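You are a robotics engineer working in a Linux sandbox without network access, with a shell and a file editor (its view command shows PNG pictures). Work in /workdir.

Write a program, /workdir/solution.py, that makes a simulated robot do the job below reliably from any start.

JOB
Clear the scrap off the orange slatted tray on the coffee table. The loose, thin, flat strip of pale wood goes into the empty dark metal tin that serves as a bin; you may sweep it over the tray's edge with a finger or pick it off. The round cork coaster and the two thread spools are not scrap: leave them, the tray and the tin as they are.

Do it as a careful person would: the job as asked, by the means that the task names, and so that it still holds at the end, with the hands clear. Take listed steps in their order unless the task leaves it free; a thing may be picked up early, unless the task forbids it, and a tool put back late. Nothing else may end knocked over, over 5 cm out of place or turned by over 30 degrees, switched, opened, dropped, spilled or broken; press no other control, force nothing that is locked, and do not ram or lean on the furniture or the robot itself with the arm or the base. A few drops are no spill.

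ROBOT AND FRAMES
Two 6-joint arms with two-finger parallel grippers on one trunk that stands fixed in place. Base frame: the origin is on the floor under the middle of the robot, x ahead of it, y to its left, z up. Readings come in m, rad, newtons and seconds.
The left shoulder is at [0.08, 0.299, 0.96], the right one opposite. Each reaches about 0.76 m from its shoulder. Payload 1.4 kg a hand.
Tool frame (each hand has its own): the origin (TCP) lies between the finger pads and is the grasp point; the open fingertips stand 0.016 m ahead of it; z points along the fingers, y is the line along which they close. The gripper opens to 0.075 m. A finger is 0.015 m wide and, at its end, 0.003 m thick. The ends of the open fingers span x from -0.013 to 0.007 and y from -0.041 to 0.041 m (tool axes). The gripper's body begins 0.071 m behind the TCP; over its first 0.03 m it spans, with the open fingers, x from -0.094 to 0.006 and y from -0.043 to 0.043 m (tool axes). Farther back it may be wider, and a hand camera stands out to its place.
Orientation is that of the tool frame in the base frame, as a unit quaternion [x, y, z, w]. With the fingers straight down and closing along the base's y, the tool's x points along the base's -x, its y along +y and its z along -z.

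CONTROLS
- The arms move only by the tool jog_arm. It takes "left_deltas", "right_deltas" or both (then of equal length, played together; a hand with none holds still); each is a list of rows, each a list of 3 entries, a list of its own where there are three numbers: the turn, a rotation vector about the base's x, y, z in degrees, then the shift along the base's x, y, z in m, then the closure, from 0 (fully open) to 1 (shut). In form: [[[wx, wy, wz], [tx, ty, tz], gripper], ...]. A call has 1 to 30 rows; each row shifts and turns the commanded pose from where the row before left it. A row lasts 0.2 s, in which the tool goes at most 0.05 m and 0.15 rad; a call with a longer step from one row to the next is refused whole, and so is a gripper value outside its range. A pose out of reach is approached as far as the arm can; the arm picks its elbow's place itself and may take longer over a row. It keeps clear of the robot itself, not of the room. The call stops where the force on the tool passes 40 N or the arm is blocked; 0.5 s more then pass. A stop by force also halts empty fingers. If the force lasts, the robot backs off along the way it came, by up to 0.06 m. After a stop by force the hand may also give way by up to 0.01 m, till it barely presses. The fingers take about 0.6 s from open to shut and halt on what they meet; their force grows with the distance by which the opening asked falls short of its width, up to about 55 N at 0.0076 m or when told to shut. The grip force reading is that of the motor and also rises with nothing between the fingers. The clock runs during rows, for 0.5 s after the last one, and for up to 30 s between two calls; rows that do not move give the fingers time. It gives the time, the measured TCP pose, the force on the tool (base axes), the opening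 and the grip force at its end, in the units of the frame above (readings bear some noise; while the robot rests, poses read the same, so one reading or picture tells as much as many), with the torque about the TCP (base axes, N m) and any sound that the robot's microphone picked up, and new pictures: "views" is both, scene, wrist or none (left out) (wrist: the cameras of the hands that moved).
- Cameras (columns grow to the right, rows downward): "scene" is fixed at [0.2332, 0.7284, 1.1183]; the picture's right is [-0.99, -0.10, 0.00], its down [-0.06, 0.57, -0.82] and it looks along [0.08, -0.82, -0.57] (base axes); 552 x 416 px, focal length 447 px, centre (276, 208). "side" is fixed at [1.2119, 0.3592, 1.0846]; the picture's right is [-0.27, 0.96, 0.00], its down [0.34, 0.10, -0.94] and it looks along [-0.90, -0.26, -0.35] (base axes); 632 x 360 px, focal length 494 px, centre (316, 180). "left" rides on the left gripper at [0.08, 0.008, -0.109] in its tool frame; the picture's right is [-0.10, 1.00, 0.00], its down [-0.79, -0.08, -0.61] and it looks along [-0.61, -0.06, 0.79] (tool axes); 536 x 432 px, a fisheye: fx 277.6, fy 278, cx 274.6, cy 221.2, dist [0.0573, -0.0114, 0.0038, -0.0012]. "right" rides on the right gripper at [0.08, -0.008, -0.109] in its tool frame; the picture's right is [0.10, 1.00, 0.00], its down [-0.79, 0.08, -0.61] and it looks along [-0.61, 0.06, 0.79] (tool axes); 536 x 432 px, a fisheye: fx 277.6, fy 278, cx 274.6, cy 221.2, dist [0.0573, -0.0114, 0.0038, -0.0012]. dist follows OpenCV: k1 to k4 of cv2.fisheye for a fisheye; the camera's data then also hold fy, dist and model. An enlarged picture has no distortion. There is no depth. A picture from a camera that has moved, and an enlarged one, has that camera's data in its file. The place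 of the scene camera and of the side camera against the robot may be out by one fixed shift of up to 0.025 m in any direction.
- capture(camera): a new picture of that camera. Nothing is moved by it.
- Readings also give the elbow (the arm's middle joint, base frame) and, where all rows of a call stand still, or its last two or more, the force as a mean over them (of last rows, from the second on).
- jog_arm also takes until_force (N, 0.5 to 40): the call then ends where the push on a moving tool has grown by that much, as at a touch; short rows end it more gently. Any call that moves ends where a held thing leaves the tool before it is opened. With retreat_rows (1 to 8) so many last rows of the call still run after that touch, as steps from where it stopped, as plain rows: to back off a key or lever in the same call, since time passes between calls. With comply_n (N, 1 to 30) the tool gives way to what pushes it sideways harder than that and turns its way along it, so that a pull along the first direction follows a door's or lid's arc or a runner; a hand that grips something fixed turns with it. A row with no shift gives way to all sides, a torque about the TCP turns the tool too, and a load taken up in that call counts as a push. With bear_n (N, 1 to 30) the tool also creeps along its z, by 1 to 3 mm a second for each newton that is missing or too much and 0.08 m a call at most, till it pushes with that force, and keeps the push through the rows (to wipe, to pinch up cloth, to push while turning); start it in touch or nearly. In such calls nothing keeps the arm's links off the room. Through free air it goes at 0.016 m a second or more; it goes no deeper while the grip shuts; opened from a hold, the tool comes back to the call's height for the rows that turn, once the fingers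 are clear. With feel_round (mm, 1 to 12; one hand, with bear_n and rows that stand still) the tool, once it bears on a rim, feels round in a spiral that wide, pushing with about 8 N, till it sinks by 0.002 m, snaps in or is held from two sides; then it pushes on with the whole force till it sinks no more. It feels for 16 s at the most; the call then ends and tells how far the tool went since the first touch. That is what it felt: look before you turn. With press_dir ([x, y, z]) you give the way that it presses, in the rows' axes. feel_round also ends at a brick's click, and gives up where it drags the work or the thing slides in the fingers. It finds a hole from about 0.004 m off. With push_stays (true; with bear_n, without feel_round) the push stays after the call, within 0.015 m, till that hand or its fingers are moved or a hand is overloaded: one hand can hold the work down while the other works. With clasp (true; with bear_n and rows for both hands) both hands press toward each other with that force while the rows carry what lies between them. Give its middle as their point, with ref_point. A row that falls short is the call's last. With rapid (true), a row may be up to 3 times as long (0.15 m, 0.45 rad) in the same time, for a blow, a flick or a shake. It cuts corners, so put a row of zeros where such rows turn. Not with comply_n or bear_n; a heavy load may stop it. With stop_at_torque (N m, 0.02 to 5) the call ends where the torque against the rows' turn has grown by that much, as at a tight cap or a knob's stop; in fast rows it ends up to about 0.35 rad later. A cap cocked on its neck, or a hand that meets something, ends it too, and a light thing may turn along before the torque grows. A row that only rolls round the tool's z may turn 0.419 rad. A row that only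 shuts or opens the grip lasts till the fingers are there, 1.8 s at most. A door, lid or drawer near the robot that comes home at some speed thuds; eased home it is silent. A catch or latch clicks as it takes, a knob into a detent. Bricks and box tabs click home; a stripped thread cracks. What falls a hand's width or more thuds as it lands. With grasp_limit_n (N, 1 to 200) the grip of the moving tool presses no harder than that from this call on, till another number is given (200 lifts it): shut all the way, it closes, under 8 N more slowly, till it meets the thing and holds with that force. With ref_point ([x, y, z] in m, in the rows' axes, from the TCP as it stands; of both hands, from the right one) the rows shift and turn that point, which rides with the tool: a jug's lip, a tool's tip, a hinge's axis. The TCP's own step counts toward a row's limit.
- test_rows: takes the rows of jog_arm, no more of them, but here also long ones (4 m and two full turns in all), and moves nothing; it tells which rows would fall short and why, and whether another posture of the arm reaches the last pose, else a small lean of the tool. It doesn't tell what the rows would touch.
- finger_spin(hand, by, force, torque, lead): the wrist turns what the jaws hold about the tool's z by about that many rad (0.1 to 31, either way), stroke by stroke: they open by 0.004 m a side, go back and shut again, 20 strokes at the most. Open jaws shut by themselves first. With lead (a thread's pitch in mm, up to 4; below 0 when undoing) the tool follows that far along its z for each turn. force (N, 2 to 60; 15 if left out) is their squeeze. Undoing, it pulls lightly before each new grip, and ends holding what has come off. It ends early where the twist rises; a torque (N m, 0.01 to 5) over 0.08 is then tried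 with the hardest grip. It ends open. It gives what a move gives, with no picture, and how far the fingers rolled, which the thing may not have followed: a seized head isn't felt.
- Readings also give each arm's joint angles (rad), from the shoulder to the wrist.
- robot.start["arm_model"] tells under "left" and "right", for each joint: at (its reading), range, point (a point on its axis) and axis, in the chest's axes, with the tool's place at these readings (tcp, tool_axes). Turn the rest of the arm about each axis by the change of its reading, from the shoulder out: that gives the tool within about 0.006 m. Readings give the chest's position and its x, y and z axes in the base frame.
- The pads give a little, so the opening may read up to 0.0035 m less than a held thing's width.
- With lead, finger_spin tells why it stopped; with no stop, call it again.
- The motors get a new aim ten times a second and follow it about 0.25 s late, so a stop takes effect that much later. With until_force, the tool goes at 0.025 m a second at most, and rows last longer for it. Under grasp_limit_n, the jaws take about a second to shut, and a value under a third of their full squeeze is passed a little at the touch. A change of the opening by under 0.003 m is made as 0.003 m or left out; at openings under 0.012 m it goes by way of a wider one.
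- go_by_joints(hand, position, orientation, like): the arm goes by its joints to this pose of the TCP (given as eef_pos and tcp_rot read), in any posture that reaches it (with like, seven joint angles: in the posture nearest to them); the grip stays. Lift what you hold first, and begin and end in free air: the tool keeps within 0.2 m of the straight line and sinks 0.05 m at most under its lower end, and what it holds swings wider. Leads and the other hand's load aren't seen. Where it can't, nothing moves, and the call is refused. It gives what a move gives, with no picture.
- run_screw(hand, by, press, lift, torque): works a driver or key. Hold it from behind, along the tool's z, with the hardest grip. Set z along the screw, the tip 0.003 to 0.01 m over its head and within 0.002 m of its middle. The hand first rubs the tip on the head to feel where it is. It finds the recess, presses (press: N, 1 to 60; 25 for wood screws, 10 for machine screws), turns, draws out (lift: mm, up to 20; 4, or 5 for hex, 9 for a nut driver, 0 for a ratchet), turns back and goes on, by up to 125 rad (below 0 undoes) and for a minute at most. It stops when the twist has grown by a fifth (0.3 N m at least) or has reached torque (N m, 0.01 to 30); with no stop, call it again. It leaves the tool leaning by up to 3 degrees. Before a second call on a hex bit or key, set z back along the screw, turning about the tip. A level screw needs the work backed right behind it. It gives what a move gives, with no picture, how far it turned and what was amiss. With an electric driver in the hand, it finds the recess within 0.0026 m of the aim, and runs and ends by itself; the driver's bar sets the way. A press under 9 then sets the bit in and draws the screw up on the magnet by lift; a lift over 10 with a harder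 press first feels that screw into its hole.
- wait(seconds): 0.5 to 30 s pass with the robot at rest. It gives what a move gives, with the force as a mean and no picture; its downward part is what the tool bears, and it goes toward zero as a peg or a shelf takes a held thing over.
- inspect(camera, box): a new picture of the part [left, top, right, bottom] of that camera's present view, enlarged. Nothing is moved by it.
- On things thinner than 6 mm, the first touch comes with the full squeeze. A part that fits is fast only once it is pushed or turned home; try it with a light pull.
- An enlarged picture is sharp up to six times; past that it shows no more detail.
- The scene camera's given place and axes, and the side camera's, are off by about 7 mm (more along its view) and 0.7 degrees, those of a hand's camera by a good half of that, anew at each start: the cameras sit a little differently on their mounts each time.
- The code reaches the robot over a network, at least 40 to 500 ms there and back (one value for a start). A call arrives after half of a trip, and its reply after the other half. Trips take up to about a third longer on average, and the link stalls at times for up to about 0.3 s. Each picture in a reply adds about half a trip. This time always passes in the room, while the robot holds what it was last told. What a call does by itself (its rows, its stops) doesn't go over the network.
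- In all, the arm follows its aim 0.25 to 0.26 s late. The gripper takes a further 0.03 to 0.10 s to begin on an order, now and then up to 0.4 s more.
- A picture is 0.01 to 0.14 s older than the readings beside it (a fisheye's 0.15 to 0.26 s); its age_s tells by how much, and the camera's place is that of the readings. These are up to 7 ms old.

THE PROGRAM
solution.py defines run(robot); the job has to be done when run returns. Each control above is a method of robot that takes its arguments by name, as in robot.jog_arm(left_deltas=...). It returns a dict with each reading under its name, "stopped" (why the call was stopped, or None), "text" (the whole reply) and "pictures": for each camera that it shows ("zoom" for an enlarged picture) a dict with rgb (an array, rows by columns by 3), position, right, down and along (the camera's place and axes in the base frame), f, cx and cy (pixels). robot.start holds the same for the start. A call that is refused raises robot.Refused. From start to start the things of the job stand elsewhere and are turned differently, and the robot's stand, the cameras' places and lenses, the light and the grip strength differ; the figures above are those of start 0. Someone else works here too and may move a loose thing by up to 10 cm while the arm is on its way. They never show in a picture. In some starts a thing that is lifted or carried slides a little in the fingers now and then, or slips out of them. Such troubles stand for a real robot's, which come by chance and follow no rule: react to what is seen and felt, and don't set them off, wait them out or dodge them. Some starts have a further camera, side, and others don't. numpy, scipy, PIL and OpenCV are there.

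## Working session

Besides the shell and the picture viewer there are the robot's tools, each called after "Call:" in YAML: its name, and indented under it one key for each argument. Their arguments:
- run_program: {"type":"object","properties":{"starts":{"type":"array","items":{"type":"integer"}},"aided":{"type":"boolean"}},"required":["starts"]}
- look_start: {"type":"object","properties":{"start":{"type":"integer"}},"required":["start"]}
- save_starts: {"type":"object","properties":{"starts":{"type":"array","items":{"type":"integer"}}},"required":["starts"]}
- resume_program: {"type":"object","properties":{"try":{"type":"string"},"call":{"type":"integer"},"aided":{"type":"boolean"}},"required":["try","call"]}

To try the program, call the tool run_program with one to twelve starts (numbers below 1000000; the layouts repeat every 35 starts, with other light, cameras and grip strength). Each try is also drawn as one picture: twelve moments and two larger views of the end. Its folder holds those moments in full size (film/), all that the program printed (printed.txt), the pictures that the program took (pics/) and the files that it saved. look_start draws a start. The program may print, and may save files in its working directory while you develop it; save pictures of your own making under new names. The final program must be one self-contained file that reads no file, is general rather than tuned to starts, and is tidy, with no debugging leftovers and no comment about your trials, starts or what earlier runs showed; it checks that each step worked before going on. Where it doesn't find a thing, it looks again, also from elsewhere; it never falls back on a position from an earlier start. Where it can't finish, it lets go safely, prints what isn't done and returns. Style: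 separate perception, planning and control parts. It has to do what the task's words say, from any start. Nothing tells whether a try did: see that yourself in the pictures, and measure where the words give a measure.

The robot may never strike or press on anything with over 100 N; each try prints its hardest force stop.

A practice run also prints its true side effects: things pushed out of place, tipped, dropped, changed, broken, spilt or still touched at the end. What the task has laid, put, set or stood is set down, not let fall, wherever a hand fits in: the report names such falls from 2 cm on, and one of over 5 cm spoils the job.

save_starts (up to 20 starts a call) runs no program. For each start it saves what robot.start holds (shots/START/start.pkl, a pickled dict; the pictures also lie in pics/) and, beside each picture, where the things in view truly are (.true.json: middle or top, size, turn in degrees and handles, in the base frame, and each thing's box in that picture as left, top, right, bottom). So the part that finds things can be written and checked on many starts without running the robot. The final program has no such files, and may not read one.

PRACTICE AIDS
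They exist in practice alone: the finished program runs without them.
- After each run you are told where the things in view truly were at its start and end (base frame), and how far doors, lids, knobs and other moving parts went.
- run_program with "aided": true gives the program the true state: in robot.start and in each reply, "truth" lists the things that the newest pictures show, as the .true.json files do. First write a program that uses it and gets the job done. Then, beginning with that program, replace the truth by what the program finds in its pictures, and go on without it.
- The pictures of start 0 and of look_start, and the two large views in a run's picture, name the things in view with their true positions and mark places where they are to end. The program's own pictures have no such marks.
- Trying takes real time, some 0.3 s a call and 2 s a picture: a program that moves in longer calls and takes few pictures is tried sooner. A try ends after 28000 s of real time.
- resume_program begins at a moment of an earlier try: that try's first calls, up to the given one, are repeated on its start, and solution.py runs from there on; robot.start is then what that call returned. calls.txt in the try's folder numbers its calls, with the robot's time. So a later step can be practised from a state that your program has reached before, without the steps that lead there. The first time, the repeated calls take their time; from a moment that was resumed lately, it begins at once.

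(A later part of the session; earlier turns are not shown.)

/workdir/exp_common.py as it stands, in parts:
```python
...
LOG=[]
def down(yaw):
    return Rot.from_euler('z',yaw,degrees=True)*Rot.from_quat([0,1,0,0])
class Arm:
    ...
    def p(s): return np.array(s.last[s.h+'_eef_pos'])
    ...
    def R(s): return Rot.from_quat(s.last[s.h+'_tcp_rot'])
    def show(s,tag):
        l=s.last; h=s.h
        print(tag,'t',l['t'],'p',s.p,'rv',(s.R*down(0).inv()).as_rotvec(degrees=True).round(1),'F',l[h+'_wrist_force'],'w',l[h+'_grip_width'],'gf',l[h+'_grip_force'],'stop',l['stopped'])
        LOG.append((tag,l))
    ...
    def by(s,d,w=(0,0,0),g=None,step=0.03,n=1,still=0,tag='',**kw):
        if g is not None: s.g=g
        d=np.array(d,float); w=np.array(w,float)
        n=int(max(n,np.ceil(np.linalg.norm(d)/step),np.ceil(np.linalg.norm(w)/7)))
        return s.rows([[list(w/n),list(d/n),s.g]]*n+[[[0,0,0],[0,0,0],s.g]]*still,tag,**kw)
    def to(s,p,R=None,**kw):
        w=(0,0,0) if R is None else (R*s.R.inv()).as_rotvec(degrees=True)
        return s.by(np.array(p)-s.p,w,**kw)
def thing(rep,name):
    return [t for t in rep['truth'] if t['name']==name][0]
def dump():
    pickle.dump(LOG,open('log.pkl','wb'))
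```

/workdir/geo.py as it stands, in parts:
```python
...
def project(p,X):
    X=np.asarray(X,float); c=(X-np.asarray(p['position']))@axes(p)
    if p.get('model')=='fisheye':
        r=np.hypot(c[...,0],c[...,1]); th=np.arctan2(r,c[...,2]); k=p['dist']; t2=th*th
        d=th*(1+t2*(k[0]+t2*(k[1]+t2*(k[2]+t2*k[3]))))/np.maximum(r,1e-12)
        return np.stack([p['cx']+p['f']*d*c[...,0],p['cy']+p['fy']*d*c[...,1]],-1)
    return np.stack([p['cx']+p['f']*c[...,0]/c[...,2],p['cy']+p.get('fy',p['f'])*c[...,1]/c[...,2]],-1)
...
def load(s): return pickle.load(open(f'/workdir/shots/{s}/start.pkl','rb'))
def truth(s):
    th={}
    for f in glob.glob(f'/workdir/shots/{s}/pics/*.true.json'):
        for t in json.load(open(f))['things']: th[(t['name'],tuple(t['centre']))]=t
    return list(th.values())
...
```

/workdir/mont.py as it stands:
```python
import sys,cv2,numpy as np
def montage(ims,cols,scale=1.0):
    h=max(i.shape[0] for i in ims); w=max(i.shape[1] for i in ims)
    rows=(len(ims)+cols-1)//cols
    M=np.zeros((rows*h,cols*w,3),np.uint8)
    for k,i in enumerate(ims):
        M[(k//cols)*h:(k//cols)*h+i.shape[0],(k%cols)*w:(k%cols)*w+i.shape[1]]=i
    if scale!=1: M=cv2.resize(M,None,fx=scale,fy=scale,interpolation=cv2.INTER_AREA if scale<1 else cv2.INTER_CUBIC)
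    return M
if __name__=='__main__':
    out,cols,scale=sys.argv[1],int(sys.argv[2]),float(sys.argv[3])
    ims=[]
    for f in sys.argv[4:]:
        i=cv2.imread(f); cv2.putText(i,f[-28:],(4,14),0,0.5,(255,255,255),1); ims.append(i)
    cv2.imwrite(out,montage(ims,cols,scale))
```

View /workdir/v/a.png

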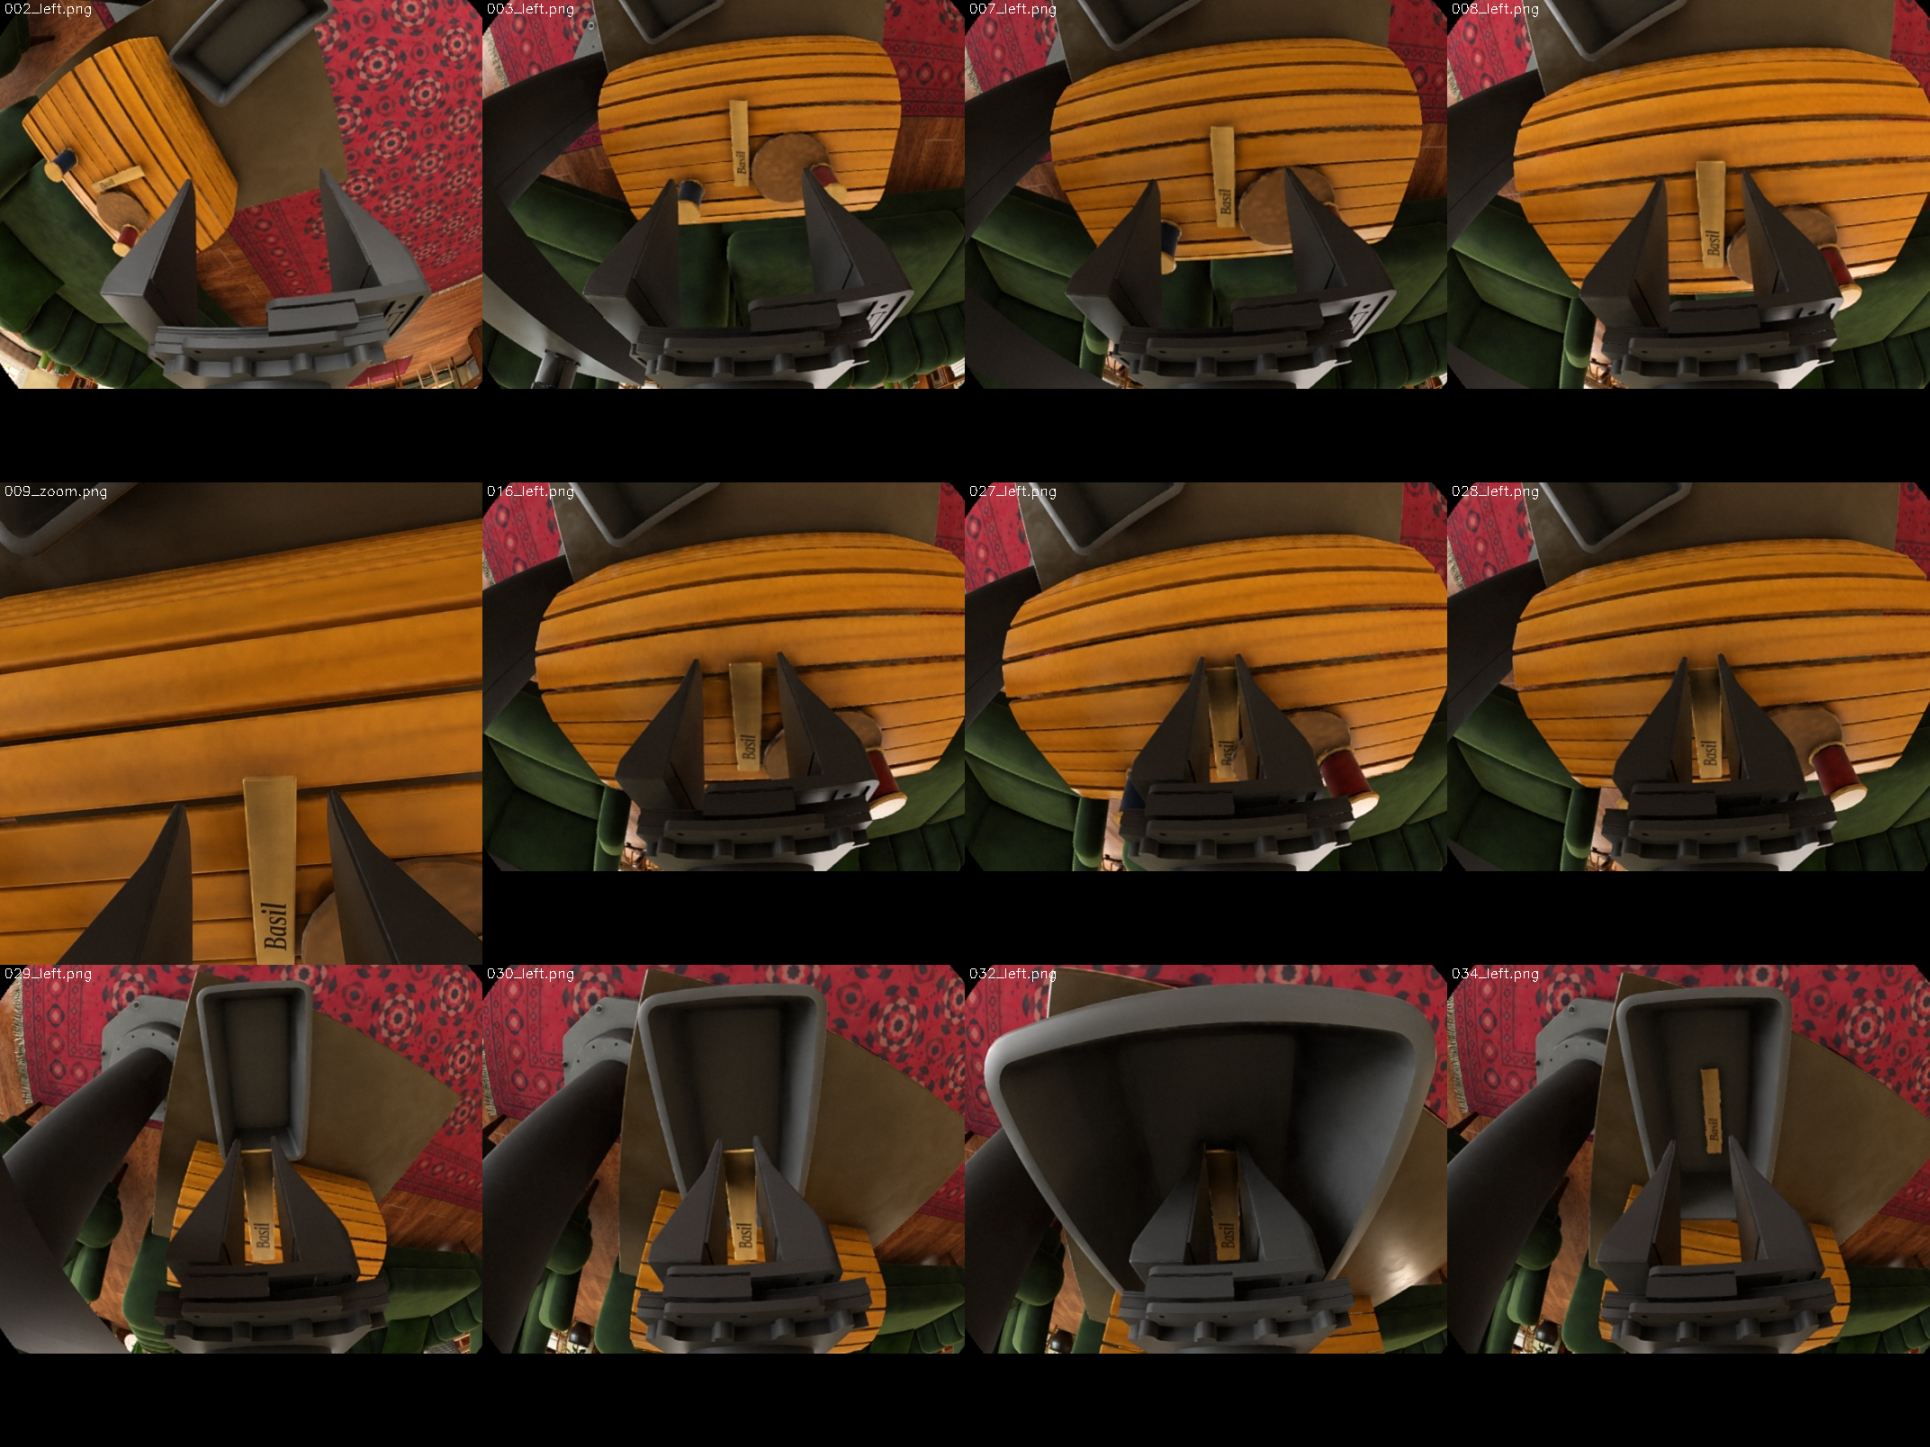

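```bash
cd /workdir; python3 -c "
from geo import *
from mont import montage
ims=[]
for s,c in [(10,'scene'),(9,'side'),(5,'side'),(3,'side'),(11,'side'),(7,'side')]:
    d=load(s); p=d['pictures'][c]
    t=[t for t in truth(s) if 'tray' in t['name']][0]['centre']
    y,z=np.meshgrid(np.arange(-0.15,0.15,0.0005),np.arange(0.74,0.56,-0.0005))
    X=np.stack([np.full_like(y,t[0]+0.18),y+t[1],z],-1); uv=project(p,X).astype(np.float32)
    im=cv2.remap(p['rgb'][...,::-1],uv[...,0],uv[...,1],cv2.INTER_CUBIC)
    im=(255*(im/255.)**0.7).astype(np.uint8)
    for k in range(0,600,40): cv2.line(im,(k+20,0),(k+20,360),(255,255,255) if k!=280 else (255,0,0),1)
    for k in range(0,360,40): cv2.line(im,(0,k),(600,k),(255,255,255),1)
    ims.append(im)
cv2.imwrite('v/a.png',montage(ims,3))
"
```

```text
(no output)
```

View /workdir/v/a.png

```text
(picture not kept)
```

```bash
cd /workdir; ls; python3 -c "
import pickle,numpy as np
L=pickle.load(open('runs/003_start0/log.pkl','rb'))
for tag,l in L:
    if 'truth' in l and l['truth']:
        t=[x for x in l['truth'] if x['name']=='plant label']
        print(tag,l.get('left_eef_pos'),t and (t[0]['centre'],t[0]['yaw'],t[0]['tilt'],t[0]['foot_top_z']))
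print(L[-1][1].keys()); print(L[8][1].keys())
"
```

```text
e1.py
exp_common.py
geo.py
mont.py
pics
runs
shots
solution.py
start0
summ.py
v
park [0.398, 0.2743, 0.8378] ([0.388, -0.057, 0.675], 86.0, 2, [0.672, 0.679])
survey [0.3782, 0.18, 0.8566] ([0.388, -0.057, 0.675], 86.0, 2, [0.672, 0.679])
hi [0.3935, -0.0215, 0.8295] ([0.388, -0.057, 0.675], 86.0, 2, [0.672, 0.679])
still [0.3932, -0.0219, 0.8296] ([0.388, -0.057, 0.675], 86.0, 2, [0.672, 0.679])
hi2 [0.3911, -0.0224, 0.8276] ([0.388, -0.057, 0.675], 86.0, 2, [0.672, 0.679])
mid [0.3909, -0.0244, 0.7578] ([0.388, -0.057, 0.675], 86.0, 2, [0.672, 0.679])
low [0.3873, -0.0209, 0.7126] ([0.388, -0.057, 0.675], 86.0, 2, [0.672, 0.679])
zoom None ([0.388, -0.057, 0.675], 86.0, 2, [0.672, 0.679])
down0 [0.3871, -0.0211, 0.7084] ([0.388, -0.057, 0.675], 86.0, 2, [0.672, 0.679])
down1 [0.3866, -0.0197, 0.7031] ([0.388, -0.057, 0.675], 86.0, 2, [0.672, 0.679])
down2 [0.3883, -0.0214, 0.7005] ([0.388, -0.057, 0.675], 86.0, 2, [0.672, 0.679])
down3 [0.3873, -0.0205, 0.6958] ([0.388, -0.057, 0.675], 86.0, 2, [0.672, 0.679])
down4 [0.387, -0.0203, 0.6917] ([0.388, -0.057, 0.675], 86.0, 2, [0.672, 0.679])
down5 [0.3873, -0.0207, 0.6912] ([0.388, -0.057, 0.675], 86.0, 2, [0.672, 0.679])
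down6 [0.3875, -0.0208, 0.6909] ([0.388, -0.057, 0.675], 86.0, 2, [0.672, 0.679])
down7 [0.3874, -0.021, 0.6907] ([0.388, -0.057, 0.675], 86.0, 2, [0.672, 0.679])
down8 [0.3875, -0.0212, 0.6903] ([0.388, -0.057, 0.675], 86.0, 2, [0.672, 0.679])
down9 [0.3876, -0.0211, 0.69] ([0.388, -0.057, 0.675], 86.0, 2, [0.672, 0.679])
down10 [0.3878, -0.0211, 0.6899] ([0.388, -0.057, 0.675], 86.0, 2, [0.672, 0.679])
down11 [0.3881, -0.0212, 0.6897] ([0.388, -0.057, 0.675], 86.0, 2, [0.672, 0.679])
down12 [0.388, -0.0211, 0.6895] ([0.388, -0.057, 0.675], 86.0, 2, [0.672, 0.679])
down13 [0.388, -0.0212, 0.6892] ([0.388, -0.057, 0.675], 86.0, 2, [0.672, 0.679])
shut [0.3984, -0.0227, 0.6886] ([0.397, -0.061, 0.675], 86.0, 1, [0.673, 0.678])
lift [0.3862, -0.0153, 0.7033] ([0.384, -0.054, 0.688], 86.0, 3, [0.685, 0.691])
overtin [0.2789, 0.2279, 0.7484] ([0.294, 0.182, 0.742], 110.0, 3, [0.738, 0.746])
overtin2 [0.2781, 0.2324, 0.6236] ([0.295, 0.189, 0.619], 111.0, 3, [0.614, 0.623])
overtin3 [0.278, 0.2324, 0.5397] ([0.296, 0.19, 0.535], 110.0, 3, [0.531, 0.539])
touch [0.2755, 0.2334, 0.5013] ([0.297, 0.191, 0.496], 111.0, 3, [0.492, 0.5])
open [0.2722, 0.2339, 0.5018] ([0.297, 0.192, 0.485], 111.0, 0, [0.484, 0.487])
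up [0.2754, 0.2338, 0.6381] ([0.297, 0.192, 0.485], 111.0, 0, [0.484, 0.487])
dict_keys(['stopped', 'text', 't', 'left_eef_pos', 'left_tcp_rot', 'left_wrist_force', 'left_mean force', 'left_ft_torque', 'left_grip_width', 'left_grip_force', 'left_joint angles', 'left_elbow', 'right_eef_pos', 'right_tcp_rot', 'right_wrist_force', 'right_mean force', 'right_ft_torque', 'right_grip_width', 'right_grip_force', 'right_joint angles', 'right_elbow', "left joints allow a turn about the tool's z of", 'chest position', 'chest axes', 'truth', 'pictures'])
dict_keys(['stopped', 'text', 't', 'left_eef_pos', 'left_tcp_rot', 'left_wrist_force', 'left_mean force', 'left_ft_torque', 'left_grip_width', 'left_grip_force', 'left_joint angles', 'left_elbow', 'right_eef_pos', 'right_tcp_rot', 'right_wrist_force', 'right_mean force', 'right_ft_torque', 'right_grip_width', 'right_grip_force', 'right_joint angles', 'right_elbow', "left joints allow a turn about the tool's z of", 'chest position', 'chest axes', 'truth', 'pictures'])
```

```bash
cd /workdir; cat > e2.py <<'E'
def run(robot):
    try: go(robot)
    finally: dump()
def go(robot):
    L=Arm(robot,'left'); R=Arm(robot,'right')
    L.show('start')
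    R.to([0.30,-0.42,0.94],tag='park')
    L.last=R.last
    L.to([0.38,0.18,0.92],down(-90),tag='surveyA',views='wrist',still=2)
    L.to([0.40,-0.06,0.90],down(-90),tag='surveyB',views='wrist',still=2)
    lab=thing(L.last,'plant label'); 
    c=np.array(lab['centre']); u=np.array([np.cos(np.radians(86)),np.sin(np.radians(86)),0])
    g=c+u*0.03
    L.to(g+[0,0,0.14],down(-94),tag='hi',views='wrist',still=2)
    L.to(g+[0,0,0.075],down(-94),tag='mid',views='wrist',still=2)
    z=robot.inspect(camera='left',box=[185,120,385,320]); LOG.append(('zoommid',z))
    L.to(g+[0,0,0.045],down(-94),tag='low',g=0.45,views='wrist',still=2)
    z=robot.inspect(camera='left',box=[195,140,375,320]); LOG.append(('zoomlow',z))
    L.by([0,0,0.04],tag='lift',g=0.76)
    tin=thing(robot.start,'loaf tin')
    t=np.array(tin['centre']); yaw=tin['yaw']
    j1=-np.degrees(np.arctan2(t[1]-0.3,t[0]-0.06))
    a=(yaw+j1+90)%180-90-j1
    print('yaw',a,'j1',j1)
    Rt=down(a); xt=Rt.apply([1,0,0])
    q=np.array([t[0]+xt[0]*.035,t[1]+xt[1]*.035,0])
    L.to(q+[0,0,0.76],Rt,tag='overtin',still=2,views='wrist')
    for dz in(-0.28,):
        r=robot.test_rows(left_deltas=[[[0,0,0],[0,0,dz/4],0.76]]*4); print({k:v for k,v in r.items() if k!='truth'})
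    r=robot.test_rows(left_deltas=[[[0,0,180],[-0.07*xt[0],-0.07*xt[1],0],0.76],[[0,0,0],[0,0,-0.28],0.76]]); print({k:v for k,v in r.items() if k!='truth'})
    L.to(q+[0,0,0.66],Rt,tag='overtin2',still=2,views='wrist')
    L.to(q+[0,0,0.60],Rt,tag='overtin3',still=2,views='wrist')
    L.by([0,0,0.15],tag='up')
E
cat exp_common.py e2.py > solution.py
```

```text
(no output)
```

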